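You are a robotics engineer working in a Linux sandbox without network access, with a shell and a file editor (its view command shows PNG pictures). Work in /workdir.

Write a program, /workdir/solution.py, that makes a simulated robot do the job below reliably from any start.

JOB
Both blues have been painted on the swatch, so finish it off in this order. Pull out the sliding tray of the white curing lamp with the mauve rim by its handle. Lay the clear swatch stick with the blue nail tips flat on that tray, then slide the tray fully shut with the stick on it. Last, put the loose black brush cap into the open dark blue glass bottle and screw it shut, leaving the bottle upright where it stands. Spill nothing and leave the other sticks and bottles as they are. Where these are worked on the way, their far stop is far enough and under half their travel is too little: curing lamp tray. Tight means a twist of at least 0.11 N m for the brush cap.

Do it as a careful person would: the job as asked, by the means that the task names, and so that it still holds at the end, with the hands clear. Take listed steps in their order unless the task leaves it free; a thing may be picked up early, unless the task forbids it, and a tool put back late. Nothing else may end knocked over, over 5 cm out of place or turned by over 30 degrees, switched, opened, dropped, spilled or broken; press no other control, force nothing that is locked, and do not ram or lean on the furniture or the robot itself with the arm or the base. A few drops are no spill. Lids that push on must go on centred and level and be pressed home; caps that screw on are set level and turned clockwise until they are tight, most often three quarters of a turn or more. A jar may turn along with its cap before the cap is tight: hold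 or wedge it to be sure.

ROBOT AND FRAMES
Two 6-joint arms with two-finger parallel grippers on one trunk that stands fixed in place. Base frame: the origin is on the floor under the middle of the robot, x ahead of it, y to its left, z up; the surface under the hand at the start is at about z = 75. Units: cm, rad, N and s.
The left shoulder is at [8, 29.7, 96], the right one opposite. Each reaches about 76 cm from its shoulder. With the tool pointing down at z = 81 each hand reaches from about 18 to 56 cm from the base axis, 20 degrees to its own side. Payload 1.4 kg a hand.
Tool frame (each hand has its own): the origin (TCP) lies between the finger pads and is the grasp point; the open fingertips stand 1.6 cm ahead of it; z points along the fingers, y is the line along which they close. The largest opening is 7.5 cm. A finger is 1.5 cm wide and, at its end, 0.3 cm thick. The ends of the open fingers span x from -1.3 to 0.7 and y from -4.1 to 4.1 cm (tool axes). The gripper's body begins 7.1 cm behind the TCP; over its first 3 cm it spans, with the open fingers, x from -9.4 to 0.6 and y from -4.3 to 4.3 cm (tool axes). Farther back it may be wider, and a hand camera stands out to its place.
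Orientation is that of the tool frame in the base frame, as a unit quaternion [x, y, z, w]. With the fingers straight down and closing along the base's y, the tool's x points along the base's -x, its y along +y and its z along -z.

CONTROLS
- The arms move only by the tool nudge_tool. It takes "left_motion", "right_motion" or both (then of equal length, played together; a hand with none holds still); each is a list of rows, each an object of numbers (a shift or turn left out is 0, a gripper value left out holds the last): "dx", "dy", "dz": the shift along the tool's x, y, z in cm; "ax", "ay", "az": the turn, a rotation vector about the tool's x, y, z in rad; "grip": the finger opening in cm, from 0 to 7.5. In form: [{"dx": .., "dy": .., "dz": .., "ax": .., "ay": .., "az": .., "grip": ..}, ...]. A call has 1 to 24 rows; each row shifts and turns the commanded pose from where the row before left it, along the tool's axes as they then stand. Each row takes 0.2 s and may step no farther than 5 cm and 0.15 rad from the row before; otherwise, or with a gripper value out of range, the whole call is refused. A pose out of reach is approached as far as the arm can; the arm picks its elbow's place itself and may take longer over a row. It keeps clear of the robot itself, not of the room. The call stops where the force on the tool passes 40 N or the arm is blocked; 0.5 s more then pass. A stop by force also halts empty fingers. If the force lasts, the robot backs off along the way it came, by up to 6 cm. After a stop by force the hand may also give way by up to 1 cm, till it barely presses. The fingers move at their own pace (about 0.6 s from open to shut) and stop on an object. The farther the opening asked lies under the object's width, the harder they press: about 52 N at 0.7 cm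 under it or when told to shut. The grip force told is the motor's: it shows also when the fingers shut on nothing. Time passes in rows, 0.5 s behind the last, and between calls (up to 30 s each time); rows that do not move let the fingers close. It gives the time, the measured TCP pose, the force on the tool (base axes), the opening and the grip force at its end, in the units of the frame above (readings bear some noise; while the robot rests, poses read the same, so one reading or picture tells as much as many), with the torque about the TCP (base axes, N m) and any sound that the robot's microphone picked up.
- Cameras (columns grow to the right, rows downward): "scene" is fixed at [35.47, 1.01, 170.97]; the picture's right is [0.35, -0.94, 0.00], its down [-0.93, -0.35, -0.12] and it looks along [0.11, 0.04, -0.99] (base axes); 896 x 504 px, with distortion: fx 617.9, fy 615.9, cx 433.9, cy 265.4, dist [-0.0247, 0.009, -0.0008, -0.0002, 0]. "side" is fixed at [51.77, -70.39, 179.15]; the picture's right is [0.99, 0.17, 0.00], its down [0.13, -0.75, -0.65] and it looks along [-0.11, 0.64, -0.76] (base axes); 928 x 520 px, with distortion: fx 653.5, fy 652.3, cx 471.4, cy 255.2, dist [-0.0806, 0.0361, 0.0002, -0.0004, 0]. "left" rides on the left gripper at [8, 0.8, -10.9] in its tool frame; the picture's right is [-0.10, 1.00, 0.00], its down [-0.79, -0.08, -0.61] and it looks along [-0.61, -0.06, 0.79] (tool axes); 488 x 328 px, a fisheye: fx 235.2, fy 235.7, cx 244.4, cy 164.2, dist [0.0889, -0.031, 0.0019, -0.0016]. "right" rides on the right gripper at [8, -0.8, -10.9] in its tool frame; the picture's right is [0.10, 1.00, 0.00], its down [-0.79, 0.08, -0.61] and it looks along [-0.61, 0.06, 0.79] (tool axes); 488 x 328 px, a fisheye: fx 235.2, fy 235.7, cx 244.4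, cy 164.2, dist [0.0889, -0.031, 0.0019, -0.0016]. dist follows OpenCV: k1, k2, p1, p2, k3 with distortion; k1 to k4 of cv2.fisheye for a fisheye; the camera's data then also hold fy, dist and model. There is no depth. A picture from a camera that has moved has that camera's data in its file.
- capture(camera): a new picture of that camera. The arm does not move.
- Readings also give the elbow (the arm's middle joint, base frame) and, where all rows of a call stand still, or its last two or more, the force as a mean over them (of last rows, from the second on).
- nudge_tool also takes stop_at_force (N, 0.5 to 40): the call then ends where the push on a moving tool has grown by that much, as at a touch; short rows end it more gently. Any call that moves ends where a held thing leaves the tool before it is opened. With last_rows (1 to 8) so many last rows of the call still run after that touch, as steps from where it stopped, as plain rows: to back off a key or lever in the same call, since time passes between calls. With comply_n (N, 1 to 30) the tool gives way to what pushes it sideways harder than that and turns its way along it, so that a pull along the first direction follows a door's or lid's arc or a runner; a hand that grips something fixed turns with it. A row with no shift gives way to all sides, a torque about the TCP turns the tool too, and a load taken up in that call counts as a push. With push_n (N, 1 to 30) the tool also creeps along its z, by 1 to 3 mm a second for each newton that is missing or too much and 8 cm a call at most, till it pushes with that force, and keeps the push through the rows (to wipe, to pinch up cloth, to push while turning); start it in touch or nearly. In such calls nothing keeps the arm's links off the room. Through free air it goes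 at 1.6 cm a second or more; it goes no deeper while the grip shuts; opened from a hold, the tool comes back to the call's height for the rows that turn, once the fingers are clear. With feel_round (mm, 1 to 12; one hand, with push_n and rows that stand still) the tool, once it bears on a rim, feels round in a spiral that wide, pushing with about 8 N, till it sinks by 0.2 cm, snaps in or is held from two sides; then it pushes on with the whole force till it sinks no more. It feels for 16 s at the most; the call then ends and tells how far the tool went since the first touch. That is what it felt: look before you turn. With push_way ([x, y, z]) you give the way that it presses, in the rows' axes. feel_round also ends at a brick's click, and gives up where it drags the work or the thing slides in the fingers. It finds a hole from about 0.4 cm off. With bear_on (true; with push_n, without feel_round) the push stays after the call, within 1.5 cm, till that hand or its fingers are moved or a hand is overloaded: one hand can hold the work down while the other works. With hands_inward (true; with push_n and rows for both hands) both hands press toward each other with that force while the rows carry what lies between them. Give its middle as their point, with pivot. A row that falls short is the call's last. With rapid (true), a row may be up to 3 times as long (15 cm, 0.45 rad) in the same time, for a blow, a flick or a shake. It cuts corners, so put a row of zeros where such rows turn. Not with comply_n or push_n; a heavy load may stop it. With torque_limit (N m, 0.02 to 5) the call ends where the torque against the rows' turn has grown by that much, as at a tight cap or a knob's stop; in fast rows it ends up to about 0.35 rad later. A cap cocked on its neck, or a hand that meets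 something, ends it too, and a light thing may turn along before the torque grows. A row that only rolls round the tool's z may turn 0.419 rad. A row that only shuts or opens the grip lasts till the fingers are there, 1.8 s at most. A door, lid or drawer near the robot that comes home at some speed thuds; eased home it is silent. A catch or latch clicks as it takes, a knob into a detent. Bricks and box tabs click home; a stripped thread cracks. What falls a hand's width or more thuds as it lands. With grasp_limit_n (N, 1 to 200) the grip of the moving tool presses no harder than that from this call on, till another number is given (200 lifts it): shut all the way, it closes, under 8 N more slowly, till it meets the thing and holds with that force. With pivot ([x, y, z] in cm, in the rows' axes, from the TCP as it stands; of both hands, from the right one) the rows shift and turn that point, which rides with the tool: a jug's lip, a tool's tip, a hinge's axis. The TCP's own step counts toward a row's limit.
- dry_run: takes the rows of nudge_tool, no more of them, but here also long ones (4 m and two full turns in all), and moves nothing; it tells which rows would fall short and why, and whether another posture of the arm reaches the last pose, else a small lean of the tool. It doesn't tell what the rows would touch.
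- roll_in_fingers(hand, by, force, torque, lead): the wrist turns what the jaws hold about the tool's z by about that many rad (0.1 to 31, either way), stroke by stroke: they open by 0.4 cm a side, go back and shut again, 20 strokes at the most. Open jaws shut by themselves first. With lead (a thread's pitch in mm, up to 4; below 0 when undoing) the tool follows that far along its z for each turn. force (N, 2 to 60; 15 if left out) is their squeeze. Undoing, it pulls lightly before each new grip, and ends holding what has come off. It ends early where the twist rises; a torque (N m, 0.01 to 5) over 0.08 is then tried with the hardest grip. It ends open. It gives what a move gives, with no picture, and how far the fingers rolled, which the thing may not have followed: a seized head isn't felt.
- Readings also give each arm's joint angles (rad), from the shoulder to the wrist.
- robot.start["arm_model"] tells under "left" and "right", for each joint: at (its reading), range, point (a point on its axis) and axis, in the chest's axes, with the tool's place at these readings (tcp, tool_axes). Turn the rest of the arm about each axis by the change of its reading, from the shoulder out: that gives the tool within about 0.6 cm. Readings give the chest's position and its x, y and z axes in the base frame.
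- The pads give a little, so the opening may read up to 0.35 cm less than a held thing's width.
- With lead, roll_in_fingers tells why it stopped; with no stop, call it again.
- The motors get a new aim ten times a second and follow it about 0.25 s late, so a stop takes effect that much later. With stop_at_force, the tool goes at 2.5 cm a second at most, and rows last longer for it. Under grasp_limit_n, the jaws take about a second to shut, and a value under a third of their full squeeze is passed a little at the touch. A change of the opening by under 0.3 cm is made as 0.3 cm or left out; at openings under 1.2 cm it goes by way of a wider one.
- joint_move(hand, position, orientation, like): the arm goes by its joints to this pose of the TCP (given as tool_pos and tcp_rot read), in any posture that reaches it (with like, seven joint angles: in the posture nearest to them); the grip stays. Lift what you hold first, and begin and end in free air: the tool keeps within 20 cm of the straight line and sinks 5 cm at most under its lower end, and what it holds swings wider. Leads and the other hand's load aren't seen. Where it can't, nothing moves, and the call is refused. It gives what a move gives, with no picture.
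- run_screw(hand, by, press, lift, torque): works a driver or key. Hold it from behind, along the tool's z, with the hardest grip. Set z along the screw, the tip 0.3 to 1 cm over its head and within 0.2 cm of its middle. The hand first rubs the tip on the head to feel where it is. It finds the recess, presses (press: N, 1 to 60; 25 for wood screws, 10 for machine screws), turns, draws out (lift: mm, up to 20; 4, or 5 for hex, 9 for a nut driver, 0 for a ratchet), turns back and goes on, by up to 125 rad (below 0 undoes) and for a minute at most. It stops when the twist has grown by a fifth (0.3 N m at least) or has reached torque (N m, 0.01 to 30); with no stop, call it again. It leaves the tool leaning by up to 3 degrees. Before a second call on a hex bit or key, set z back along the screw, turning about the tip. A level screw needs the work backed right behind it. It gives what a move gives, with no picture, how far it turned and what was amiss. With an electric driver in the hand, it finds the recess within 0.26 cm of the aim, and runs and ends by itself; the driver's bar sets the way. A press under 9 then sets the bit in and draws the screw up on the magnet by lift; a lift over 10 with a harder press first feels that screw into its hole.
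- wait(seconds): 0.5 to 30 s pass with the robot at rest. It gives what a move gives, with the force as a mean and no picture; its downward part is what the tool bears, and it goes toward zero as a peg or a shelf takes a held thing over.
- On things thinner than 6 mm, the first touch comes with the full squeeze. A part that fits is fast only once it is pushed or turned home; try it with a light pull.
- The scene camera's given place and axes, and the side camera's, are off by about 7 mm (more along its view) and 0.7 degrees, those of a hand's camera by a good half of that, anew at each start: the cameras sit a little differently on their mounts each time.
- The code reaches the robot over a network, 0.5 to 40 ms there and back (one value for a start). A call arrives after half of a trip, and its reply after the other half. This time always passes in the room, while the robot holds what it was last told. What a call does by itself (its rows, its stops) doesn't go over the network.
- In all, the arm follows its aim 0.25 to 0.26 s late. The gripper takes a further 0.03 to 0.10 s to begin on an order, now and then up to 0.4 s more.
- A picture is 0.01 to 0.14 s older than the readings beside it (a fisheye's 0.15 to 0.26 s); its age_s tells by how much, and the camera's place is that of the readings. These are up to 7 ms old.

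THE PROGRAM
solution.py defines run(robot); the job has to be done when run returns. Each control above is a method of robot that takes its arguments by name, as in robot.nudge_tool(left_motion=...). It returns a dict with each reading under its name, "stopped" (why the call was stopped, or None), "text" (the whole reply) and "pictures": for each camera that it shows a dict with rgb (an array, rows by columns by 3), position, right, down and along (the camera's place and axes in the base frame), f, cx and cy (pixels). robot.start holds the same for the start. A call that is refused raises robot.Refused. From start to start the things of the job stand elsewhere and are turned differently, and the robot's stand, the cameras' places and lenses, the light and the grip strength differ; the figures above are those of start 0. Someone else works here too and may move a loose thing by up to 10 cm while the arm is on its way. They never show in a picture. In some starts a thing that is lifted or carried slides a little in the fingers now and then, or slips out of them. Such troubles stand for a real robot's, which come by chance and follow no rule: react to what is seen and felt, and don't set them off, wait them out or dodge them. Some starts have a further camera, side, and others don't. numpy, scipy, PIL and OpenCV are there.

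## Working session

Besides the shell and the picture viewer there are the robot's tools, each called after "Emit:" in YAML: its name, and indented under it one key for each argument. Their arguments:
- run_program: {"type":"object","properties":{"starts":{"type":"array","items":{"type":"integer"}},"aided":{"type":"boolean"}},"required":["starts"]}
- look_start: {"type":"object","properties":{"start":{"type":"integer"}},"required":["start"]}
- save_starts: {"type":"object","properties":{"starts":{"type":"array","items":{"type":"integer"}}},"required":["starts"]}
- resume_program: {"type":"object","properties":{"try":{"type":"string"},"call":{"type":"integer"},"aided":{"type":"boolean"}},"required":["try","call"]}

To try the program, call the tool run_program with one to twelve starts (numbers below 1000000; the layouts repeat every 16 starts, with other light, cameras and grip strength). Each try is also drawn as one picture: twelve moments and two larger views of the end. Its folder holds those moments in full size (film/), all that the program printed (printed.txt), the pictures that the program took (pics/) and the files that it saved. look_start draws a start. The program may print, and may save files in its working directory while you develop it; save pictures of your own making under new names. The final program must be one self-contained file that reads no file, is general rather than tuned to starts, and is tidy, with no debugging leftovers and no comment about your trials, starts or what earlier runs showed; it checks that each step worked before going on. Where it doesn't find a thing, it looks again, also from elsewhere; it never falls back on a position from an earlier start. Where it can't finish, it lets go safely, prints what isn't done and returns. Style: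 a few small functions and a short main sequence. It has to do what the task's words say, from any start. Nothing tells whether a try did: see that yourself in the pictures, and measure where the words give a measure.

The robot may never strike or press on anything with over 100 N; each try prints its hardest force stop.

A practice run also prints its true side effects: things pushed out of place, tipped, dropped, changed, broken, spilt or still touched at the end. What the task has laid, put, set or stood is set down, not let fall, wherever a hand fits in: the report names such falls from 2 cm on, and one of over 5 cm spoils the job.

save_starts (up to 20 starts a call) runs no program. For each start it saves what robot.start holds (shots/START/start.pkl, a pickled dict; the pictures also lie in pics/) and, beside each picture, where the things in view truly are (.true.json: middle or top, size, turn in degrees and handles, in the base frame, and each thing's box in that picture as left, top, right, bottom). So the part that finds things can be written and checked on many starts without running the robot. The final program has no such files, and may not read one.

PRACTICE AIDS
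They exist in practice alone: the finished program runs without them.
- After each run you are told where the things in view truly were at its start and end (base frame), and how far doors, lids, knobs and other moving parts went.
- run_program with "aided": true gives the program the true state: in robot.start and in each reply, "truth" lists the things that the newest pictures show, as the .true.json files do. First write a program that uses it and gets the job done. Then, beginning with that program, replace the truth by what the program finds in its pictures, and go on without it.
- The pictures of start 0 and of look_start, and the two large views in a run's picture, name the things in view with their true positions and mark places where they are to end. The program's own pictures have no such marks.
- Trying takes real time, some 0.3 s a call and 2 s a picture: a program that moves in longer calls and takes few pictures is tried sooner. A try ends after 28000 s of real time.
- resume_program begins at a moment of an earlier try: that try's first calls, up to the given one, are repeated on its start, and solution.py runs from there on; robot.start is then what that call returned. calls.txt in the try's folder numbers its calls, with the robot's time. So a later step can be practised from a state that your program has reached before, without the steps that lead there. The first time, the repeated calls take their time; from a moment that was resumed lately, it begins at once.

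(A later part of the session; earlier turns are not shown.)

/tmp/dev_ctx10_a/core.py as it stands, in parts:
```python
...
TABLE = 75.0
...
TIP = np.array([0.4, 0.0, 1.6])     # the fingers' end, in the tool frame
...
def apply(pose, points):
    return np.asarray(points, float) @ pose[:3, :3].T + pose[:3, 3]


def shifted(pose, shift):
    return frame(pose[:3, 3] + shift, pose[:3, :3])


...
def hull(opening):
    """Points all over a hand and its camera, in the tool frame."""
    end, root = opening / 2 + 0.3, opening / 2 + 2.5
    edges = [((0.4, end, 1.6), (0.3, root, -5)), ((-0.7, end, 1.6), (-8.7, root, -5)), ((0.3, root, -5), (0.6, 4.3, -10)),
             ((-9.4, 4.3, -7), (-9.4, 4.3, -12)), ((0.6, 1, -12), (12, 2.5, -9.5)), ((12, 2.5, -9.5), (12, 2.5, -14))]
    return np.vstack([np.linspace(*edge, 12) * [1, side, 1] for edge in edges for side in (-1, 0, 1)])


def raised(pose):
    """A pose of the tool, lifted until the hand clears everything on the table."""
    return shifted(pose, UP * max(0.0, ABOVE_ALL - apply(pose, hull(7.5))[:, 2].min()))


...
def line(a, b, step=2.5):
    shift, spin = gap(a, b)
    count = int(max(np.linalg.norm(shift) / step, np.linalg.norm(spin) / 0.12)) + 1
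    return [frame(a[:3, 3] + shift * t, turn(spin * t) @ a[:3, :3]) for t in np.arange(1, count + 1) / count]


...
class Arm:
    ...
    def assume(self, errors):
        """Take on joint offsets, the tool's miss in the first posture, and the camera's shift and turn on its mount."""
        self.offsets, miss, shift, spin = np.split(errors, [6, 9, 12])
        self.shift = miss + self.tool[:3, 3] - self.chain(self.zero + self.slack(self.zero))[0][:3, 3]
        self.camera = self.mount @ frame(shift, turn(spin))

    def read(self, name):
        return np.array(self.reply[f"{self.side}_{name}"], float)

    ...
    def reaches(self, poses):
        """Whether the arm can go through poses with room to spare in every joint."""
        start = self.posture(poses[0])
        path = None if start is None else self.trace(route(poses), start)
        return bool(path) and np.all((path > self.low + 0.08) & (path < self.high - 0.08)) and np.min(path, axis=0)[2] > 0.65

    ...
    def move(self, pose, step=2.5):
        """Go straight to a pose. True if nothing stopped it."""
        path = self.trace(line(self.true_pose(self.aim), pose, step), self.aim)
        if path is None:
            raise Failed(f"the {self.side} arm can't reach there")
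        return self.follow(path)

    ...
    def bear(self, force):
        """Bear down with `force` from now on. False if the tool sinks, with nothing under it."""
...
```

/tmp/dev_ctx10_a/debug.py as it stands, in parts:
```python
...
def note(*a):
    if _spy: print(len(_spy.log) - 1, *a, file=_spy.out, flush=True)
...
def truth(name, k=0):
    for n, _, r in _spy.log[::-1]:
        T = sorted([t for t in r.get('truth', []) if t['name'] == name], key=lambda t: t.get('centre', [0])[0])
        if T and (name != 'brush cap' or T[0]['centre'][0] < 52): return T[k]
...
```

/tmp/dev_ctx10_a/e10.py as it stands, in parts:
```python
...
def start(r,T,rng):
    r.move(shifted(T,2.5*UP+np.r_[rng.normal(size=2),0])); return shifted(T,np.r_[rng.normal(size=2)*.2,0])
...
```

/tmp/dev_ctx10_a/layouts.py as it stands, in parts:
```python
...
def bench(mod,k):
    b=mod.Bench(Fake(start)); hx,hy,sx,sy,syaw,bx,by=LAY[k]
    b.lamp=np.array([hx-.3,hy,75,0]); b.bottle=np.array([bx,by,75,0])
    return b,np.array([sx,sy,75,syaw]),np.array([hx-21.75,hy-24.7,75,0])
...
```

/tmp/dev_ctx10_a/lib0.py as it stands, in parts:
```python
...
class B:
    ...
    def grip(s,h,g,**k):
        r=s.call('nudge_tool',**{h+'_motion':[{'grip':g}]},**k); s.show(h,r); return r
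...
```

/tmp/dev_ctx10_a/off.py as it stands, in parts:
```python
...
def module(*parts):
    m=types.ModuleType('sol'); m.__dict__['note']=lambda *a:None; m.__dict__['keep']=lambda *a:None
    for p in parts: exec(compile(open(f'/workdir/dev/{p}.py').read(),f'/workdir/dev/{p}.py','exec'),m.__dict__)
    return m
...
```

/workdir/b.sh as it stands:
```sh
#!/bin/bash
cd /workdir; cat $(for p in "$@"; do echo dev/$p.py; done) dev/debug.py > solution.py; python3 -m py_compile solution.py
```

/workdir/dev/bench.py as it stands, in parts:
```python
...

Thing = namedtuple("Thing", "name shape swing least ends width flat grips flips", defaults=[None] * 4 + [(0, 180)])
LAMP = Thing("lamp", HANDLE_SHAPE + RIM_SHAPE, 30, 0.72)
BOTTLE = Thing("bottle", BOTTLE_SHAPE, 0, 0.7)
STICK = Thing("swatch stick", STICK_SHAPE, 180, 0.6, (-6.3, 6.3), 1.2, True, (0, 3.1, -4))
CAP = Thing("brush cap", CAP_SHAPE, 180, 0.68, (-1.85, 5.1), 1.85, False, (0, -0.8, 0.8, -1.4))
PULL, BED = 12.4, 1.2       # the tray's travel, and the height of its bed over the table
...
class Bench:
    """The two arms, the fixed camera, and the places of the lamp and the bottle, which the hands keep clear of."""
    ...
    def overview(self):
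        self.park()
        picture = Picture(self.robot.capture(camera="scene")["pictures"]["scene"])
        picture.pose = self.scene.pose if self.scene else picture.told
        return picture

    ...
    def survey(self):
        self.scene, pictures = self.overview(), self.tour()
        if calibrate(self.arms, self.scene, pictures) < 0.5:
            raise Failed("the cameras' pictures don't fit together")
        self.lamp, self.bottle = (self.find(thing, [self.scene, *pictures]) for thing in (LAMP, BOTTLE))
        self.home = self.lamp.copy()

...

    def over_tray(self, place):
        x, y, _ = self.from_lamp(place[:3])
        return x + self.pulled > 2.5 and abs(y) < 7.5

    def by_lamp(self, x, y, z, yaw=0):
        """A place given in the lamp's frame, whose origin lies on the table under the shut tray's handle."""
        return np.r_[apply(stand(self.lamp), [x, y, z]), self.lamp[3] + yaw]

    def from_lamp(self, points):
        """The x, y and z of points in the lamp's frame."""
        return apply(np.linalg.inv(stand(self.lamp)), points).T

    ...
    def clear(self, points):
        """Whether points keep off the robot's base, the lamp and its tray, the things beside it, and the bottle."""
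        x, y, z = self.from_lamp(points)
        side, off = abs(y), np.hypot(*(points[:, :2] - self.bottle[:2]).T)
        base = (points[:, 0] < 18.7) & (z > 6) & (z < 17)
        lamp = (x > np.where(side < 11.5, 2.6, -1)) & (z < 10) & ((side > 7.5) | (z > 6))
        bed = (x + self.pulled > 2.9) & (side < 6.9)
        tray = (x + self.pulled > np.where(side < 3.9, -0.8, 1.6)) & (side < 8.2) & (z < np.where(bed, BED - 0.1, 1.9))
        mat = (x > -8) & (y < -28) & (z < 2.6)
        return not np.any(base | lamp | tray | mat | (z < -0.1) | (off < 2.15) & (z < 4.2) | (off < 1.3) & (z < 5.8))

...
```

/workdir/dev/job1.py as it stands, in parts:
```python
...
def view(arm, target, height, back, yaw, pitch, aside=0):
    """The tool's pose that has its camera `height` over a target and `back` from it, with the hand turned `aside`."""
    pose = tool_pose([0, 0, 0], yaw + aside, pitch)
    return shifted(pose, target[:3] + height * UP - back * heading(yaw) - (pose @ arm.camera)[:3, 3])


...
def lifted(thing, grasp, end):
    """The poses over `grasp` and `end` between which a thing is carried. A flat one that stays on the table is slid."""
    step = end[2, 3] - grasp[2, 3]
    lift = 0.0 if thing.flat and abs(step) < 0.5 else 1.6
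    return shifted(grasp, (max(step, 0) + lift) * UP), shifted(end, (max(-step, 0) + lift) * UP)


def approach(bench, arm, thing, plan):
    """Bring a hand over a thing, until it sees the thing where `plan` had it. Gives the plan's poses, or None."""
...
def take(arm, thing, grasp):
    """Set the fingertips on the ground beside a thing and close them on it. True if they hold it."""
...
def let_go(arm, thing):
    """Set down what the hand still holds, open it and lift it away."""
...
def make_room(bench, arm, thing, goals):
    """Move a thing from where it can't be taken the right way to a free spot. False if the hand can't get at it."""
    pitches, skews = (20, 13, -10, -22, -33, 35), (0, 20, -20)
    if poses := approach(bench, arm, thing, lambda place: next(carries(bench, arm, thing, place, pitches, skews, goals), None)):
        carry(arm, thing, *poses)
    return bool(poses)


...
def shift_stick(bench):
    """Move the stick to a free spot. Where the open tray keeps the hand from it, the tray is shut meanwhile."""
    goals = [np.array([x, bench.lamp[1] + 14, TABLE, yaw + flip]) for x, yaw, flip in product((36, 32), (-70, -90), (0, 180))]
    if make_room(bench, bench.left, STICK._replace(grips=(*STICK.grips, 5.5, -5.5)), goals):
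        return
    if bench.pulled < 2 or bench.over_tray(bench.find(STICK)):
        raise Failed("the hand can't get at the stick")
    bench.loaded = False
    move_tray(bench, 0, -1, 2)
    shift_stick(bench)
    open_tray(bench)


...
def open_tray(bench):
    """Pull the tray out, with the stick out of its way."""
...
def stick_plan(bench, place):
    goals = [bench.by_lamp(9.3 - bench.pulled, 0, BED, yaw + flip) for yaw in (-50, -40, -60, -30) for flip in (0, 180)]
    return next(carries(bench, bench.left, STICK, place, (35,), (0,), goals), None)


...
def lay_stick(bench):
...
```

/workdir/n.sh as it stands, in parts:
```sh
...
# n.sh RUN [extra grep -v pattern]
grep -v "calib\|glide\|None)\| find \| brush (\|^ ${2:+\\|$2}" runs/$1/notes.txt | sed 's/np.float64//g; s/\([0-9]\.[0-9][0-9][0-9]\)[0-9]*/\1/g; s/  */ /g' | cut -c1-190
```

```bash
cd /workdir && python3 - <<'E'
p='dev/bench.py'; s=open(p).read()
s=s.replace("""        bed = (x + self.pulled > 2.9) & (side < 6.9)
        tray = (x + self.pulled > np.where(side < 3.9, -0.8, 1.6)) & (side < 8.2) & (z < np.where(bed, BED - 0.1, 1.9))
""","""        tray = self.over_tray(points, 0.6) & (z < BED - 0.1)
""")
s=s.replace('''    def over_tray(self, place):
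        x, y, _ = self.from_lamp(place[:3])
        return x + self.pulled > 2.5 and abs(y) < 7.5
''','''    def over_tray(self, points, margin=0.0):
        """Whether points are within the outline of the tray and its handle."""
        x, y, _ = self.from_lamp(points[..., :3])
        return (x + self.pulled + margin > np.where(abs(y) < 3.3 + margin, -0.3, 2.0)) & (abs(y) < 7.7 + margin)
''')
s=s.replace('"name shape swing least ends width flat grips flips", defaults=[None] * 4 + [(0, 180)])','"name shape swing least ends width grips flips slides", defaults=[None, None, None, (0, 180), False])')
s=s.replace("1.2, True, (0, 3.1, -4))","1.2, (0, 3.1, -4))").replace("1.85, False, (0, -0.8","1.85, (0, -0.8")
open(p,'w').write(s)
p='dev/job1.py'; s=open(p).read()
s=s.replace("A flat one that stays on the table is slid.","One that slides and stays level isn't lifted.").replace("thing.flat and","thing.slides and")
s=s.replace("STICK._replace(grips=(*STICK.grips, 5.5, -5.5))","STICK._replace(grips=(*STICK.grips, 5.5, -5.5), slides=True)")
open(p,'w').write(s)
E
(time python3 dev/mc_drop.py 1 150) > /tmp/o1 2>&1 & (time python3 dev/mc_drop.py 2 150) > /tmp/o2 2>&1; wait; cat /tmp/o1 /tmp/o2
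cat > /tmp/v.py <<'E'
import sys; sys.path.insert(0,'/workdir')
from dev.layouts import *
mod=module('core','calib','see','bench','job1'); rng=np.random.default_rng(0); bad=0
for k in (0,1,2,8,11):
  for rep in range(30):
    b,place,_=bench(mod,k); arm=b.left; arm.assume(rng.normal(size=15)*arm.SPREAD); b.pulled=rng.uniform(10.7,12.5)
    bed=b.by_lamp(9.3-b.pulled,0,1.2); P=mod.view(arm,bed,21,21,bed[3]-15,26)
    ok=arm.reaches([mod.raised(P),mod.shifted(P,[0,0,-.1])]) and b.clear(mod.apply(P,mod.hull(7.5))); bad+=not ok
  print(k,P[:3,3],bad)
E
python3 /tmp/v.py
```

```text
0 shut - SHUT -73/20  [  1.5   3.8 -73.1]
7 shut - SHUT -85/20  [  2.4   4.4 -85.5]
{('direct', True): 55, ('direct', False): 76, ('onbed', True): 16, ('shift', True): 1, ('shut', False): 2}

real	0m13.599s
user	0m13.446s
sys	0m0.104s
{('direct', True): 72, ('direct', False): 69, ('onbed', True): 9}

real	0m9.186s
user	0m8.976s
sys	0m0.088s
0 [49.85 16.61 91.36] 0
1 [50.32  6.45 90.78] 0
2 [48.24 11.54 90.91] 0
8 [45.41 10.87 91.09] 0
11 [46.07  5.81 90.9 ] 0
```

```bash
cd /workdir && cat > dev/e16.py <<'E'


def st(bench, tag):
    bench.overview(); t = truth('blue swatch stick')
    x, y, z = bench.from_lamp(np.array(t['centre']))
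    note('STICK', tag, np.round([x + bench.pulled, y, z], 1), 'yaw', t['yaw'], 'tilt', t['tilt'])


def run(robot):
    bench = Bench(robot); bench.survey(); arm = bench.left
    rng = np.random.default_rng(int(robot.start['left_tool_pos'][0] * 100))
    for _ in range(3):
        try: open_tray(bench); break
        except Failed as e: note('FAILED', e)
    for n in range(6):
        try:
            bench.loaded = False
            for _ in range(3):
                if poses := approach(bench, arm, STICK, lambda place: stick_plan(bench, place)): break
                shift_stick(bench)
            a, b = lifted(STICK, *poses)
            if take(arm, STICK, poses[0]):
                arm.bear(0); arm.move(a, 1.2)
                want = rng.uniform(-2.5, 6)
                path = line(a, b, 0.3)
                i = np.argmin([abs(bench.from_lamp(apply(p, TIP))[0] + bench.pulled - want) for p in path])
                arm.move(shifted(path[i], np.r_[0, rng.normal() * 1.5, 0]), 1.2)
                arm.grip(2.8)
            let_go(arm, STICK); bench.loaded = True
            st(bench, 'dropped')
            for k in range(2):
                try:
                    if k: open_tray(bench)
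                    lay_stick(bench); break
                except Failed as e: note('FAILED', e)
            st(bench, 'end')
            goals = [np.array([rng.uniform(30, 38), rng.uniform(10, 26), TABLE, yaw]) for yaw in rng.uniform(-100, -20, 14)]
            goals += [g + [0, 0, 0, 180] for g in goals]
            if n < 5: make_room(bench, arm, STICK, goals)
        except Failed as e: note('FAILED outer', e)
E
./b.sh core calib see bench job1 e16
```

```text
(no output)
```

Emit:
run_program:
  starts: [101,111,3,7]
  aided: true

```text
start 101: the program ran to its end; ended at 332 s after 279 calls; force stops 0; side effects: none; picture: runs/040_start101/film.png
truly, at the start (base frame, cm): curing lamp tray middle [70.7, 4.5, 76.2], slid to 0.0 (shut 0.0, open 12.5); blue swatch stick middle [28.2, 13.2, 75.2], turned 93.0 degrees; blue polish bottle middle [31.5, -14.3, 77.6], turned -42.0 degrees; brush cap middle [41.7, -20.2, 75.9], turned -90.0 degrees; yellow swatch stick middle [59.5, -12.4, 75.3], turned 179.0 degrees; practice tip stick middle [51.3, 30.3, 75.2], turned -90.0 degrees; brush cap middle [57.8, -32.4, 76.0], turned -47.0 degrees; practice tip stick middle [54.4, 30.2, 75.2], turned -92.0 degrees; ninety-nine second button middle [67.5, 0.9, 84.3], slid to -0.0 (shut 0.0, open 0.2); spray bottle middle [61.6, 67.0, 100.5], turned -160.0 degrees; green swatch stick middle [58.1, -36.3, 75.3], turned -177.0 degrees; sixty second button middle [67.5, 4.5, 84.3], slid to -0.0 (shut 0.0, open 0.2); practice tip stick middle [57.5, 29.0, 75.2], turned -89.0 degrees; thirty second button middle [67.5, 8.1, 84.3], slid to -0.0 (shut 0.0, open 0.2); blue gel bottle middle [65.4, -33.9, 77.7], turned -4.0 degrees
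truly, at the end (base frame, cm): curing lamp tray middle [58.5, 4.5, 76.2], slid to 11.88 (shut 0.0, open 12.5); blue swatch stick middle [62.7, 5.0, 76.4], turned 116.0 degrees; curing lamp bed top [59.8, 4.5, 76.2], turned -89.0 degrees; blue polish bottle middle [31.5, -14.3, 77.6], turned -42.0 degrees; brush cap middle [41.7, -20.2, 75.9], turned -90.0 degrees; practice tip stick middle [51.3, 30.3, 75.2], turned -90.0 degrees; brush cap middle [57.8, -32.4, 76.0], turned -47.0 degrees; practice tip stick middle [54.4, 30.2, 75.2], turned -92.0 degrees; pink swatch stick middle [57.8, -47.2, 75.3], turned -179.0 degrees; green swatch stick middle [58.1, -36.3, 75.3], turned -177.0 degrees; orange swatch stick middle [58.1, -50.3, 75.3], turned 178.0 degrees; purple swatch stick middle [57.5, -53.5, 75.3], turned -178.0 degrees; practice tip stick middle [57.5, 29.0, 75.2], turned -89.0 degrees; spray bottle middle [61.6, 67.0, 100.5], turned -160.0 degrees; lint-free wipe middle [55.6, -61.6, 75.0], its own corners [[52.2, -58.7, 75.0], [52.8, -64.9, 75.0], [59.0, -64.5, 75.0], [58.4, -58.3, 75.0]], 100% lying open; brush cap middle [68.1, -39.6, 79.3], turned -117.0 degrees
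truly, parts that move: curing lamp tray slides from 0 (shut) to 125 (open) mm: 0 at the start, 0 to 119.3 on the way, 118.8 at the end; ninety-nine second button slides from 0 (shut) to 2 (open) mm: -0 at the start, -0 to -0 on the way, -0 at the end; sixty second button slides from 0 (shut) to 2 (open) mm: -0 at the start, -0 to -0 on the way, -0 at the end; thirty second button slides from 0 (shut) to 2 (open) mm: -0 at the start, -0 to -0 on the way, -0 at the end; dryer fan turns from 0 (shut) to 360 (open) degrees: -0 at the start, -0 to -0 on the way, -0 at the end; dryer switch turns from -12 (shut) to 12 (open) degrees: -12 at the start, -12 to -12 on the way, -12 at the end

start 111: the program ran to its end; ended at 1051 s after 784 calls; force stops 0; side effects: swatch blue doesn't lie flat; picture: runs/040_start111/film.png
truly, at the start (base frame, cm): curing lamp tray middle [65.7, 9.5, 76.2], slid to 0.0 (shut 0.0, open 12.5); blue swatch stick middle [39.5, 5.4, 75.2], turned 152.0 degrees; curing lamp bed top [67.0, 9.5, 76.2], turned -90.0 degrees; blue polish bottle middle [42.4, -20.7, 77.6], turned -96.0 degrees; brush cap middle [36.7, -15.2, 75.9], turned -90.0 degrees; yellow swatch stick middle [54.5, -7.4, 75.3], turned 179.0 degrees; brush cap middle [52.8, -27.4, 76.0], turned -47.0 degrees; practice tip stick middle [46.3, 35.3, 75.2], turned -90.0 degrees; thirty second button middle [62.5, 13.1, 84.3], slid to -0.0 (shut 0.0, open 0.2); green swatch stick middle [53.1, -31.3, 75.3], turned -177.0 degrees; sixty second button middle [62.5, 9.5, 84.3], slid to -0.0 (shut 0.0, open 0.2); ninety-nine second button middle [62.5, 5.9, 84.3], slid to -0.0 (shut 0.0, open 0.2); practice tip stick middle [49.4, 35.2, 75.2], turned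 -92.0 degrees; practice tip stick middle [52.5, 34.0, 75.2], turned -89.0 degrees; blue gel bottle middle [60.4, -28.9, 77.7], turned -4.0 degrees; flowered work mat middle [60.8, -28.0, 75.1], turned -90.0 degrees
truly, at the end (base frame, cm): curing lamp tray middle [53.3, 9.6, 76.2], slid to 12.11 (shut 0.0, open 12.5); blue swatch stick middle [45.3, 13.7, 76.7], turned 120.0 degrees; curing lamp bed top [54.5, 9.6, 76.2], turned -90.0 degrees; blue polish bottle middle [42.4, -20.7, 77.6], turned -96.0 degrees; practice tip stick middle [46.3, 35.3, 75.2], turned -90.0 degrees; practice tip stick middle [49.4, 35.2, 75.2], turned -92.0 degrees; pink swatch stick middle [52.8, -42.2, 75.3], turned -179.0 degrees; orange swatch stick middle [53.2, -45.3, 75.3], turned 178.0 degrees; purple swatch stick middle [52.6, -48.5, 75.3], turned -178.0 degrees; brush cap middle [52.8, -27.4, 76.0], turned -47.0 degrees; green swatch stick middle [53.1, -31.3, 75.3], turned -177.0 degrees; practice tip stick middle [52.5, 34.0, 75.2], turned -89.0 degrees; brush cap middle [36.7, -15.2, 75.9], turned -90.0 degrees; lint-free wipe middle [50.6, -56.6, 75.0], its own corners [[47.2, -53.7, 75.0], [47.8, -59.9, 75.0], [54.0, -59.5, 75.0], [53.4, -53.3, 75.0]], 100% lying open; lint-free wipe middle [48.9, -64.1, 75.0], its own corners [[46.1, -60.6, 75.0], [45.5, -66.8, 75.1], [51.7, -67.6, 75.0], [52.3, -61.4, 75.1]], 100% lying open; dryer fan middle [62.6, 32.5, 83.2], turned to -0.0 degrees (shut 0.0, open 360.0)
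truly, parts that move: curing lamp tray slides from 0 (shut) to 125 (open) mm: 0 at the start, 0 to 121.7 on the way, 121.1 at the end; thirty second button slides from 0 (shut) to 2 (open) mm: -0 at the start, -0 to -0 on the way, -0 at the end; sixty second button slides from 0 (shut) to 2 (open) mm: -0 at the start, -0 to -0 on the way, -0 at the end; ninety-nine second button slides from 0 (shut) to 2 (open) mm: -0 at the start, -0 to -0 on the way, -0 at the end; dryer fan turns from 0 (shut) to 360 (open) degrees: -0 at the start, -0 to -0 on the way, -0 at the end; dryer switch turns from -12 (shut) to 12 (open) degrees: -12 at the start, -12 to -12 on the way, -12 at the end

start 3: the program ran to its end; ended at 895 s after 779 calls; force stops 0; side effects: none; picture: runs/040_start3/film.png
truly, at the start (base frame, cm): curing lamp tray middle [70.7, 14.5, 76.2], slid to 0.0 (shut 0.0, open 12.5); blue swatch stick middle [35.1, 25.3, 75.2], turned -42.0 degrees; curing lamp bed top [72.0, 14.5, 76.2], turned -90.0 degrees; blue polish bottle middle [39.4, -16.6, 77.6], turned -28.0 degrees; brush cap middle [41.7, -10.2, 75.9], turned -90.0 degrees; practice tip stick middle [51.3, 40.3, 75.2], turned -90.0 degrees; thirty second button middle [67.5, 18.1, 84.3], slid to -0.0 (shut 0.0, open 0.2); brush cap middle [57.8, -22.4, 76.0], turned -47.0 degrees; sixty second button middle [67.5, 14.5, 84.3], slid to -0.0 (shut 0.0, open 0.2); ninety-nine second button middle [67.5, 10.9, 84.3], slid to -0.0 (shut 0.0, open 0.2); practice tip stick middle [54.4, 40.2, 75.2], turned -92.0 degrees; yellow swatch stick middle [59.5, -2.4, 75.3], turned 179.0 degrees; practice tip stick middle [57.5, 39.0, 75.2], turned -89.0 degrees; green swatch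 stick middle [58.1, -26.3, 75.3], turned -177.0 degrees; dryer fan middle [67.6, 37.5, 83.2], turned to -0.0 degrees (shut 0.0, open 360.0); blue gel bottle middle [65.4, -23.9, 77.7], turned -4.0 degrees
truly, at the end (base frame, cm): curing lamp tray middle [58.1, 14.9, 76.2], slid to 12.25 (shut 0.0, open 12.5); blue swatch stick middle [58.2, 14.9, 76.4], turned -50.0 degrees; curing lamp bed top [59.4, 14.9, 76.2], turned -92.0 degrees; blue polish bottle middle [39.4, -16.6, 77.6], turned -28.0 degrees; practice tip stick middle [51.3, 40.3, 75.2], turned -90.0 degrees; practice tip stick middle [54.4, 40.2, 75.2], turned -92.0 degrees; purple swatch stick middle [57.6, -43.5, 75.3], turned -178.0 degrees; pink swatch stick middle [57.8, -37.2, 75.3], turned -179.0 degrees; lint-free wipe middle [55.6, -51.6, 75.0], its own corners [[52.2, -48.7, 75.0], [52.8, -54.8, 75.0], [59.0, -54.5, 75.0], [58.4, -48.3, 75.0]], 100% lying open; orange swatch stick middle [58.2, -40.3, 75.3], turned 178.0 degrees; practice tip stick middle [57.5, 39.0, 75.2], turned -89.0 degrees; lint-free wipe middle [53.9, -59.1, 75.0], its own corners [[51.1, -55.6, 75.0], [50.5, -61.8, 75.1], [56.7, -62.6, 75.0], [57.3, -56.4, 75.1]], 100% lying open; brush cap middle [57.8, -22.4, 76.0], turned -47.0 degrees; green swatch stick middle [58.1, -26.3, 75.3], turned -177.0 degrees; brush cap middle [41.7, -10.2, 75.9], turned -90.0 degrees; dryer fan middle [67.6, 37.5, 83.2], turned to -0.0 degrees (shut 0.0, open 360.0)
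truly, parts that move: curing lamp tray slides from 0 (shut) to 125 (open) mm: 0 at the start, 0 to 125 on the way, 122.5 at the end; thirty second button slides from 0 (shut) to 2 (open) mm: -0 at the start, -0 to -0 on the way, -0 at the end; sixty second button slides from 0 (shut) to 2 (open) mm: -0 at the start, -0 to -0 on the way, -0 at the end; ninety-nine second button slides from 0 (shut) to 2 (open) mm: -0 at the start, -0 to -0 on the way, -0 at the end; dryer fan turns from 0 (shut) to 360 (open) degrees: -0 at the start, -0 to -0 on the way, -0 at the end; dryer switch turns from -12 (shut) to 12 (open) degrees: -12 at the start, -12 to -12 on the way, -12 at the end; cleanser dispenser lid turns from 0 (shut) to 125 (open) degrees: 0 at the start, 0 to 0 on the way, 0 at the end

start 7: the program ran to its end; ended at 409 s after 347 calls; force stops 0; side effects: none; picture: runs/040_start7/film.png
truly, at the start (base frame, cm): curing lamp tray middle [70.7, 9.5, 76.2], slid to 0.0 (shut 0.0, open 12.5); blue swatch stick middle [38.2, 20.4, 75.2], turned -88.0 degrees; curing lamp bed top [72.0, 9.5, 76.2], turned -90.0 degrees; blue polish bottle middle [36.6, -9.5, 77.6], turned 46.0 degrees; brush cap middle [41.7, -15.2, 75.9], turned -90.0 degrees; practice tip stick middle [51.3, 35.3, 75.2], turned -90.0 degrees; spray bottle middle [61.6, 72.0, 100.5], turned -160.0 degrees; practice tip stick middle [54.4, 35.2, 75.2], turned -92.0 degrees; practice tip stick middle [57.5, 34.0, 75.2], turned -89.0 degrees; spray bottle trigger middle [65.1, 73.2, 109.5], turned to -0.0 degrees (shut 0.0, open 20.0); yellow swatch stick middle [59.5, -7.4, 75.3], turned 179.0 degrees; dryer fan middle [67.6, 32.5, 83.2], turned to -0.0 degrees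 (shut 0.0, open 360.0); brush cap middle [57.8, -27.4, 76.0], turned -47.0 degrees; microfibre cloth middle [59.0, 87.8, 87.1], its own corners [[51.7, 93.7, 87.1], [53.3, 81.0, 87.2], [66.0, 81.9, 87.1], [64.5, 94.7, 87.3]], 100% lying open
truly, at the end (base frame, cm): curing lamp tray middle [71.0, 9.4, 76.2], slid to 0.0 (shut 0.0, open 12.5); blue swatch stick middle [64.1, 14.5, 77.1], turned -64.0 degrees; curing lamp bed top [72.3, 9.4, 76.2], turned -91.0 degrees; blue polish bottle middle [36.6, -9.5, 77.6], turned 46.0 degrees; practice tip stick middle [51.3, 35.3, 75.2], turned -90.0 degrees; practice tip stick middle [54.4, 35.2, 75.2], turned -92.0 degrees; brush cap middle [41.7, -15.2, 75.9], turned -90.0 degrees; pink swatch stick middle [57.8, -42.2, 75.3], turned -179.0 degrees; orange swatch stick middle [58.2, -45.3, 75.3], turned 178.0 degrees; purple swatch stick middle [57.6, -48.5, 75.3], turned -178.0 degrees; brush cap middle [57.8, -27.4, 76.0], turned -47.0 degrees; practice tip stick middle [57.5, 34.0, 75.2], turned -89.0 degrees; green swatch stick middle [58.1, -31.3, 75.3], turned -177.0 degrees; lint-free wipe middle [55.6, -56.6, 75.0], its own corners [[52.2, -53.7, 75.0], [52.8, -59.9, 75.0], [59.0, -59.5, 75.0], [58.4, -53.3, 75.0]], 100% lying open; lint-free wipe middle [53.9, -64.1, 75.0], its own corners [[51.1, -60.6, 75.0], [50.5, -66.8, 75.1], [56.7, -67.6, 75.0], [57.3, -61.4, 75.1]], 100% lying open; dryer fan middle [67.6, 32.5, 83.2], turned to -0.0 degrees (shut 0.0, open 360.0)
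truly, parts that move: curing lamp tray slides from 0 (shut) to 125 (open) mm: 0 at the start, 0 to 124 on the way, 0 at the end; spray bottle trigger turns from 0 (shut) to 20 (open) degrees: -0 at the start, -0 to -0 on the way, -0 at the end; dryer fan turns from 0 (shut) to 360 (open) degrees: -0 at the start, -0 to -0 on the way, -0 at the end; ninety-nine second button slides from 0 (shut) to 2 (open) mm: -0 at the start, -0 to -0 on the way, -0 at the end; sixty second button slides from 0 (shut) to 2 (open) mm: -0 at the start, -0 to -0 on the way, -0 at the end; thirty second button slides from 0 (shut) to 2 (open) mm: -0 at the start, -0 to -0 on the way, -0 at the end; dryer switch turns from -12 (shut) to 12 (open) degrees: -12 at the start, -12 to -12 on the way, -12 at the end
```

```bash
cd /workdir; for s in 101 111 3 7; do echo == $s; grep -h "STICK\|FAILED\|STOP\|took\|on bed\|pulled\|approach\|find sw" runs/040_start$s/notes.txt | sed 's/np.float64//g; s/\([0-9]\.[0-9][0-9]\)[0-9]*/\1/g; s/  */ /g; s/swatch stick//; s/array//' | cut -c1-110 | awk '{k=$2" "$3; if ($2=="find"){ if (last==$0) next}; print; last=$0}' | tail -n +1 | head -70; cat runs/040_start$s/printed.txt | tail -5; done
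```

```text
== 101
48 find  (0.6, None)
53 find  (0.86, ([28. , 13.21, 75. , 93. ]))
61 pulled -0.21
130 pulled 11.72
130 find  (0.6, None)
135 find  (0.86, ([28. , 13.21, 75. , 93. ]))
140 approach  0.85 [28. 12.88 75. 92.5 ] [28. 13.21 75. 93. ]
149 took 0.97 26.0 [ 0.42 -0.39 0.31]
162 STICK dropped [5.8 1.6 1.8] yaw 126.0 tilt 5
166 on bed 0.83 2.37 9.14 -3.72 6.90 124.0
166 find  (0.6, None)
171 find  (0.85, ([ 55.21, 5.58, 75. , 126.5 ]))
176 approach  0.84 [ 55.21 5.91 76.2 126. ] [ 55.21 5.58 76.2 126.5 ]
185 took 0.97 1.0 [-0.23 -0.33 0.02]
194 on bed 0.78 10.20 15.32 -5.55 5.95 115.5
199 STICK end [13.2 0.3 1.4] yaw 116.0 tilt 0
199 find  (0.6, None)
204 find  (0.86, ([ 62.75, 4.54, 75. , 116. ]))
204 find  (0.6, None)
209 find  (0.86, ([ 62.75, 4.54, 75. , 116. ]))
209 find  (0.6, None)
214 find  (0.86, ([ 62.75, 4.54, 75. , 116. ]))
214 find  (0.6, None)
219 find  (0.86, ([ 62.75, 4.54, 75. , 116. ]))
219 FAILED outer the hand can't get at the stick
219 find  (0.6, None)
224 find  (0.86, ([ 62.75, 4.54, 75. , 116. ]))
224 find  (0.6, None)
229 find  (0.86, ([ 62.75, 4.54, 75. , 116. ]))
229 find  (0.6, None)
234 find  (0.86, ([ 62.75, 4.54, 75. , 116. ]))
234 FAILED outer the hand can't get at the stick
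234 find  (0.6, None)
239 find  (0.86, ([ 62.75, 4.54, 75. , 116. ]))
239 find  (0.6, None)
244 find  (0.86, ([ 62.75, 4.54, 75. , 116. ]))
244 find  (0.6, None)
249 find  (0.86, ([ 62.75, 4.54, 75. , 116. ]))
249 FAILED outer the hand can't get at the stick
249 find  (0.6, None)
254 find  (0.86, ([ 62.75, 4.54, 75. , 116. ]))
254 find  (0.6, None)
259 find  (0.86, ([ 62.75, 4.54, 75. , 116. ]))
259 find  (0.6, None)
264 find  (0.86, ([ 62.75, 4.54, 75. , 116. ]))
264 FAILED outer the hand can't get at the stick
264 find  (0.6, None)
269 find  (0.86, ([ 62.75, 4.54, 75. , 116. ]))
269 find  (0.6, None)
274 find  (0.86, ([ 62.75, 4.54, 75. , 116. ]))
274 find  (0.6, None)
279 find  (0.86, ([ 62.75, 4.54, 75. , 116. ]))
279 FAILED outer the hand can't get at the stick
== 111
48 find  (0.6, None)
53 find  (0.88, ([ 39.58, 5.25, 75. , 152. ]))
53 find  (0.6, None)
58 find  (0.88, ([ 39.58, 5.25, 75. , 152. ]))
63 approach  0.86 [ 39.71 5.37 75. 151.5 ] [ 39.58 5.25 75. 152. ]
72 took 0.98 29.6 [ 0.16 -0.28 0.1 ]
79 find  (0.6, None)
84 find  (0.88, ([ 36.63, 23.46, 75. , 110.5 ]))
92 pulled -0.17
162 pulled 11.89
162 find  (0.6, None)
167 find  (0.88, ([ 36.63, 23.46, 75. , 110.5 ]))
172 approach  0.84 [ 36.84 23.54 75. 110. ] [ 36.63 23.46 75. 110.5 ]
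181 took 0.98 29.2 [-0.16 0. 0.03]
194 STICK dropped [-0.2 6.3 1.4] yaw 108.0 tilt 11
198 on bed 1.94e-05 -3.90 8.69 5.37 5.37 1.0
198 find  (0.6, None)
203 find  (0.83, ([ 43.83, 16.25, 75. , 108. ]))
208 approach  0.82 [ 44.45 15. 75. 108. ] [ 43.83 16.25 75. 108. ]
213 approach  0.83 [ 44.24 15.17 75. 108.5 ] [ 44.45 15. 75. 108. ]
222 took 1.01 28.8 [-0.05 -0.01 0.01]
238 on bed 0.82 4.79 13.06 -4.28 5.22 132.0
243 STICK end [9. 0.4 1.4] yaw 132.0 tilt 0
243 find  (0.6, None)
248 find  (0.88, ([ 53.33, 10.5 , 75. , 132. ]))
253 approach  0.86 [ 53.45 10.25 76.2 132. ] [ 53.33 10.5 76.2 132. ]
262 took 1.01 8.9 [-0.1 -0.28 0.03]
277 find  (0.6, None)
282 find  (0.88, ([ 37. , 20.96, 75. , 109.5 ]))
287 approach  0.85 [ 37.17 20.96 75. 108.5 ] [ 37. 20.96 75. 109.5 ]
296 took 1.01 11.2 [-0.14 -0.08 0.05]
309 STICK dropped [4.8 9.3 1.4] yaw 138.0 tilt 16
313 on bed 3.73e-05 0.12 8.22 2.26 11.91 -129.0
313 find  (0.6, None)
318 find  (0.84, ([ 48.87, 19.42, 75. , 141. ]))
323 approach  0.83 [ 49.71 18.5 75. 138. ] [ 48.87 19.42 75. 141. ]
328 approach  0.84 [ 49.46 18.5 75. 138. ] [ 49.71 18.5 75. 138. ]
337 took 1.01 11.3 [-0.18 0.04 -0.06]
353 on bed 0.82 5.04 13.30 -4.54 4.96 132.0
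358 STICK end [9.2 0.2 1.4] yaw 132.0 tilt 0
358 find  (0.6, None)
363 find  (0.89, ([ 53.54, 10.25, 75. , 132. ]))
368 approach  0.86 [ 53.62 10. 76.2 132. ] [ 53.54 10.25 76.2 132. ]
377 took 1.01 8.6 [-0.03 -0.28 0.03]
392 find  (0.6, None)
397 find  (0.88, ([ 36.21, 10.46, 75. , 133. ]))
402 approach  0.87 [ 36.29 10.5 75. 133. ] [ 36.21 10.46 75. 133. ]
411 took 1.01 10.4 [-0.04 -0.37 0.11]
424 STICK dropped [5.5 2.7 1.8] yaw 129.0 tilt 5
428 on bed 0.84 2.06 9.46 -2.40 7.78 127.0
428 find  (0.6, None)
433 find  (0.88, ([ 49.63, 12.92, 75. , 129. ]))
438 approach  0.85 [ 49.96 12.26 76.2 129.5 ] [ 49.63 12.92 76.2 129. ]
443 approach  0.86 [ 49.96 12.22 76.2 129.5 ] [ 49.96 12.26 76.2 129.5 ]
452 took 0.98 30.0 [-0.05 -0.19 -0.04]
468 on bed 0.81 5.20 13.47 -4.62 4.88 132.0
473 STICK end [9.4 0.1 1.4] yaw 131.0 tilt 0
473 find  (0.6, None)
478 find  (0.89, ([ 53.75, 10.17, 75. , 131. ]))
483 approach  0.86 [ 53.87 9.92 76.2 131.5 ] [ 53.75 10.17 76.2 131. ]
492 took 0.98 30.9 [-0.01 -0.26 0.03]
501 STOP nudge_tool stopped in row 3 (left hand): the held thing left the tool; the commanded pose is now the 
506 find  (0.6, None)
511 find  (0.88, ([ 34.13, 15.21, 75. , 112.5 ]))
516 approach  0.87 [ 34.25 15.17 75. 112.5 ] [ 34.13 15.21 75. 112.5 ]
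525 took 1.01 11.2 [-0.09 -0.12 0.06]
538 STICK dropped [1.1 4.1 1.7] yaw 120.0 tilt 162
542 on bed 0.17 -2.46 7.18 -0.42 7.67 141.0
542 find  (0.6, None)
547 find  (0.6, None)
== 3
48 find  (0.6, None)
53 find  (0.85, ([ 34.83, 25.04, 75. , -42. ]))
61 pulled -0.34
130 pulled 12.03
130 find  (0.6, None)
135 find  (0.85, ([ 34.83, 25.04, 75. , -42. ]))
140 approach  0.85 [ 34.91 25.04 75. -42. ] [ 34.83 25.04 75. -42. ]
149 took 0.92 2.2 [ 0.06 -0.08 -0.08]
159 STICK dropped [-11. 15.5 0.2] yaw -41.0 tilt 0
163 on bed 0.0 -3.93 8.66 -7.06 -7.06 -180.5
163 find  (0.6, None)
168 find  (0.85, ([ 37.58, 29.92, 75. , -40.5 ]))
173 approach  0.85 [ 37.66 30.05 75. -41.5 ] [ 37.58 29.92 75. -40.5 ]
182 took 1.01 12.1 [ 0.09 -0.04 -0.1 ]
198 on bed 0.87 5.12 13.30 -4.50 5.07 -50.0
203 STICK end [9.8 0.4 1.4] yaw -50.0 tilt 0
203 find  (0.6, None)
208 find  (0.79, ([ 58.13, 14.66, 75. , -50. ]))
213 approach  0.89 [ 58.21 14.87 76.2 -49.5 ] [ 58.13 14.66 76.2 -50. ]
222 took 0.99 25.8 [-0.19 -0.09 -0.25]
237 find  (0.6, None)
242 find  (0.85, ([ 30.87, 23.21, 75. , -72.5 ]))
247 approach  0.87 [ 30.91 23.17 75. -73. ] [ 30.87 23.21 75. -72.5 ]
256 took 1.01 11.8 [-0.06 0.06 -0.03]
269 STICK dropped [3.9 3.1 2. ] yaw -61.0 tilt 8
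273 on bed 0.86 0.87 6.49 -2.68 8.58 -64.0
273 find  (0.6, None)
278 find  (0.85, ([ 52.13, 17.33, 75. , -59.5 ]))
283 approach  0.88 [ 52.42 17.25 76.2 -61. ] [ 52.13 17.33 76.2 -59.5 ]
292 STOP nudge_tool stopped in row 1 (left hand): the held thing left the tool; the commanded pose is now the 
292 took 0.74 53.4 [ 0.1 -0.3 0.51]
300 on bed 0.88 2.77 6.76 -2.63 9.31 -72.0
300 find  (0.6, None)
305 find  (0.85, ([ 53.33, 17.75, 75. , -69.5 ]))
310 approach  0.87 [ 53.58 17.71 76.2 -70. ] [ 53.33 17.75 76.2 -69.5 ]
319 took 0.99 12.3 [-0.11 0.02 -0.19]
335 on bed 0.87 5.03 12.79 -4.75 5.17 -52.5
340 STICK end [9.6 0.3 1.4] yaw -52.0 tilt 0
340 find  (0.6, None)
345 find  (0.81, ([ 57.92, 14.54, 75. , -52.5 ]))
350 approach  0.89 [ 57.96 14.75 76.2 -52. ] [ 57.92 14.54 76.2 -52.5 ]
359 took 1.01 25.8 [-0.08 -0.07 -0.23]
374 find  (0.6, None)
379 find  (0.85, ([ 36.46, 15.37, 75. , -43.5 ]))
384 approach  0.86 [ 36.54 15.2 75. -43. ] [ 36.46 15.37 75. -43.5 ]
393 took 1.03 14.1 [-0.12 -0.02 -0.11]
406 STICK dropped [ 5.2 -0.9 1.9] yaw -50.0 tilt 5
410 on bed 0.86 0.92 8.93 -5.97 3.74 -51.0
410 find  (0.6, None)
415 find  (0.85, ([ 53.54, 13.21, 75. , -50. ]))
420 approach  0.87 [ 53.71 13.25 76.2 -49.5 ] [ 53.54 13.21 76.2 -50. ]
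429 took 1.03 28.5 [-0.06 -0.1 -0.19]
445 on bed 0.88 4.91 13.18 -4.67 4.83 -49.5
450 STICK end [9.6 0.2 1.4] yaw -49.0 tilt 0
450 find  (0.6, None)
455 find  (0.79, ([ 58. , 14.46, 75. , -50. ]))
460 approach  0.88 [ 58.04 14.63 76.2 -49.5 ] [ 58. 14.46 76.2 -50. ]
469 took 1.03 15.2 [-0.19 -0.11 -0.26]
484 find  (0.6, None)
489 find  (0.85, ([ 37.54, 22.75, 75. , -52.5 ]))
494 approach  0.85 [ 37.58 22.71 75. -53. ] [ 37.54 22.75 75. -52.5 ]
503 took 0.99 28.5 [-0.13 -0.15 -0.09]
516 STICK dropped [4.8 2.2 1.9] yaw -54.0 tilt 6
520 on bed 0.87 0.79 8.11 -3.17 7.08 -55.0
520 find  (0.6, None)
525 find  (0.84, ([ 53.04, 16.37, 75. , -54. ]))
530 approach  0.87 [ 53.29 16.33 76.2 -53.5 ] [ 53.04 16.37 76.2 -54. ]
539 took 1.01 26.8 [-0.14 -0.19 -0.26]
554 on bed 0.87 4.66 12.67 -4.65 5.06 -51.0
559 STICK end [9.3 0.3 1.4] yaw -50.0 tilt 0
== 7
48 find  (0.6, None)
53 find  (0.88, ([ 38.04, 19.96, 75. , -87.5 ]))
61 pulled -0.13
131 pulled 12.18
131 find  (0.6, None)
136 find  (0.88, ([ 38.04, 19.96, 75. , -87.5 ]))
141 approach  0.86 [ 38.17 19.79 75. -88. ] [ 38.04 19.96 75. -87.5 ]
150 took 0.99 28.8 [0.06 0.04 0.13]
163 STICK dropped [2.2 5.6 2.1] yaw -64.0 tilt 0
167 on bed 0.90 -0.49 4.93 -0.56 10.80 -64.5
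167 find  (0.6, None)
172 find  (0.89, ([ 51. , 13.62, 75. , -64. ]))
177 approach  0.84 [ 51.75 12.66 75. -64. ] [ 51. 13.62 75. -64. ]
177 find  (0.6, None)
182 find  (0.88, ([ 51. , 13.62, 75. , -64. ]))
182 find  (0.6, None)
187 find  (0.88, ([ 51. , 13.62, 75. , -64. ]))
195 pulled 12.23
272 pulled -0.13
272 find  (0.6, None)
277 find  (0.87, ([ 64. , 13.5, 75. , -65. ]))
277 FAILED the hand can't get at the stick
277 find  (0.6, None)
282 find  (0.87, ([ 64. , 13.5, 75. , -65. ]))
282 find  (0.6, None)
287 find  (0.87, ([ 64. , 13.5, 75. , -65. ]))
287 FAILED the hand can't get at the stick
292 STICK end [2.3 5.6 2.1] yaw -64.0 tilt 0
292 find  (0.6, None)
297 find  (0.87, ([ 64. , 13.5, 75. , -65. ]))
297 find  (0.6, None)
302 find  (0.87, ([ 63.96, 13.54, 75. , -65. ]))
302 find  (0.6, None)
307 find  (0.87, ([ 64. , 13.5, 75. , -65. ]))
307 FAILED outer the hand can't get at the stick
307 find  (0.6, None)
312 find  (0.87, ([ 64. , 13.5, 75. , -65. ]))
312 find  (0.6, None)
317 find  (0.87, ([ 64. , 13.5, 75. , -65. ]))
317 FAILED outer the hand can't get at the stick
317 find  (0.6, None)
322 find  (0.87, ([ 64. , 13.5, 75. , -65. ]))
322 find  (0.6, None)
327 find  (0.87, ([ 64. , 13.5, 75. , -65. ]))
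327 FAILED outer the hand can't get at the stick
327 find  (0.6, None)
332 find  (0.87, ([ 63.96, 13.54, 75. , -65. ]))
332 find  (0.6, None)
337 find  (0.87, ([ 64. , 13.5, 75. , -65. ]))
337 FAILED outer the hand can't get at the stick
337 find  (0.6, None)
342 find  (0.87, ([ 64. , 13.5, 75. , -65. ]))
342 find  (0.6, None)
347 find  (0.87, ([ 64. , 13.5, 75. , -65. ]))
347 FAILED outer the hand can't get at the stick
```

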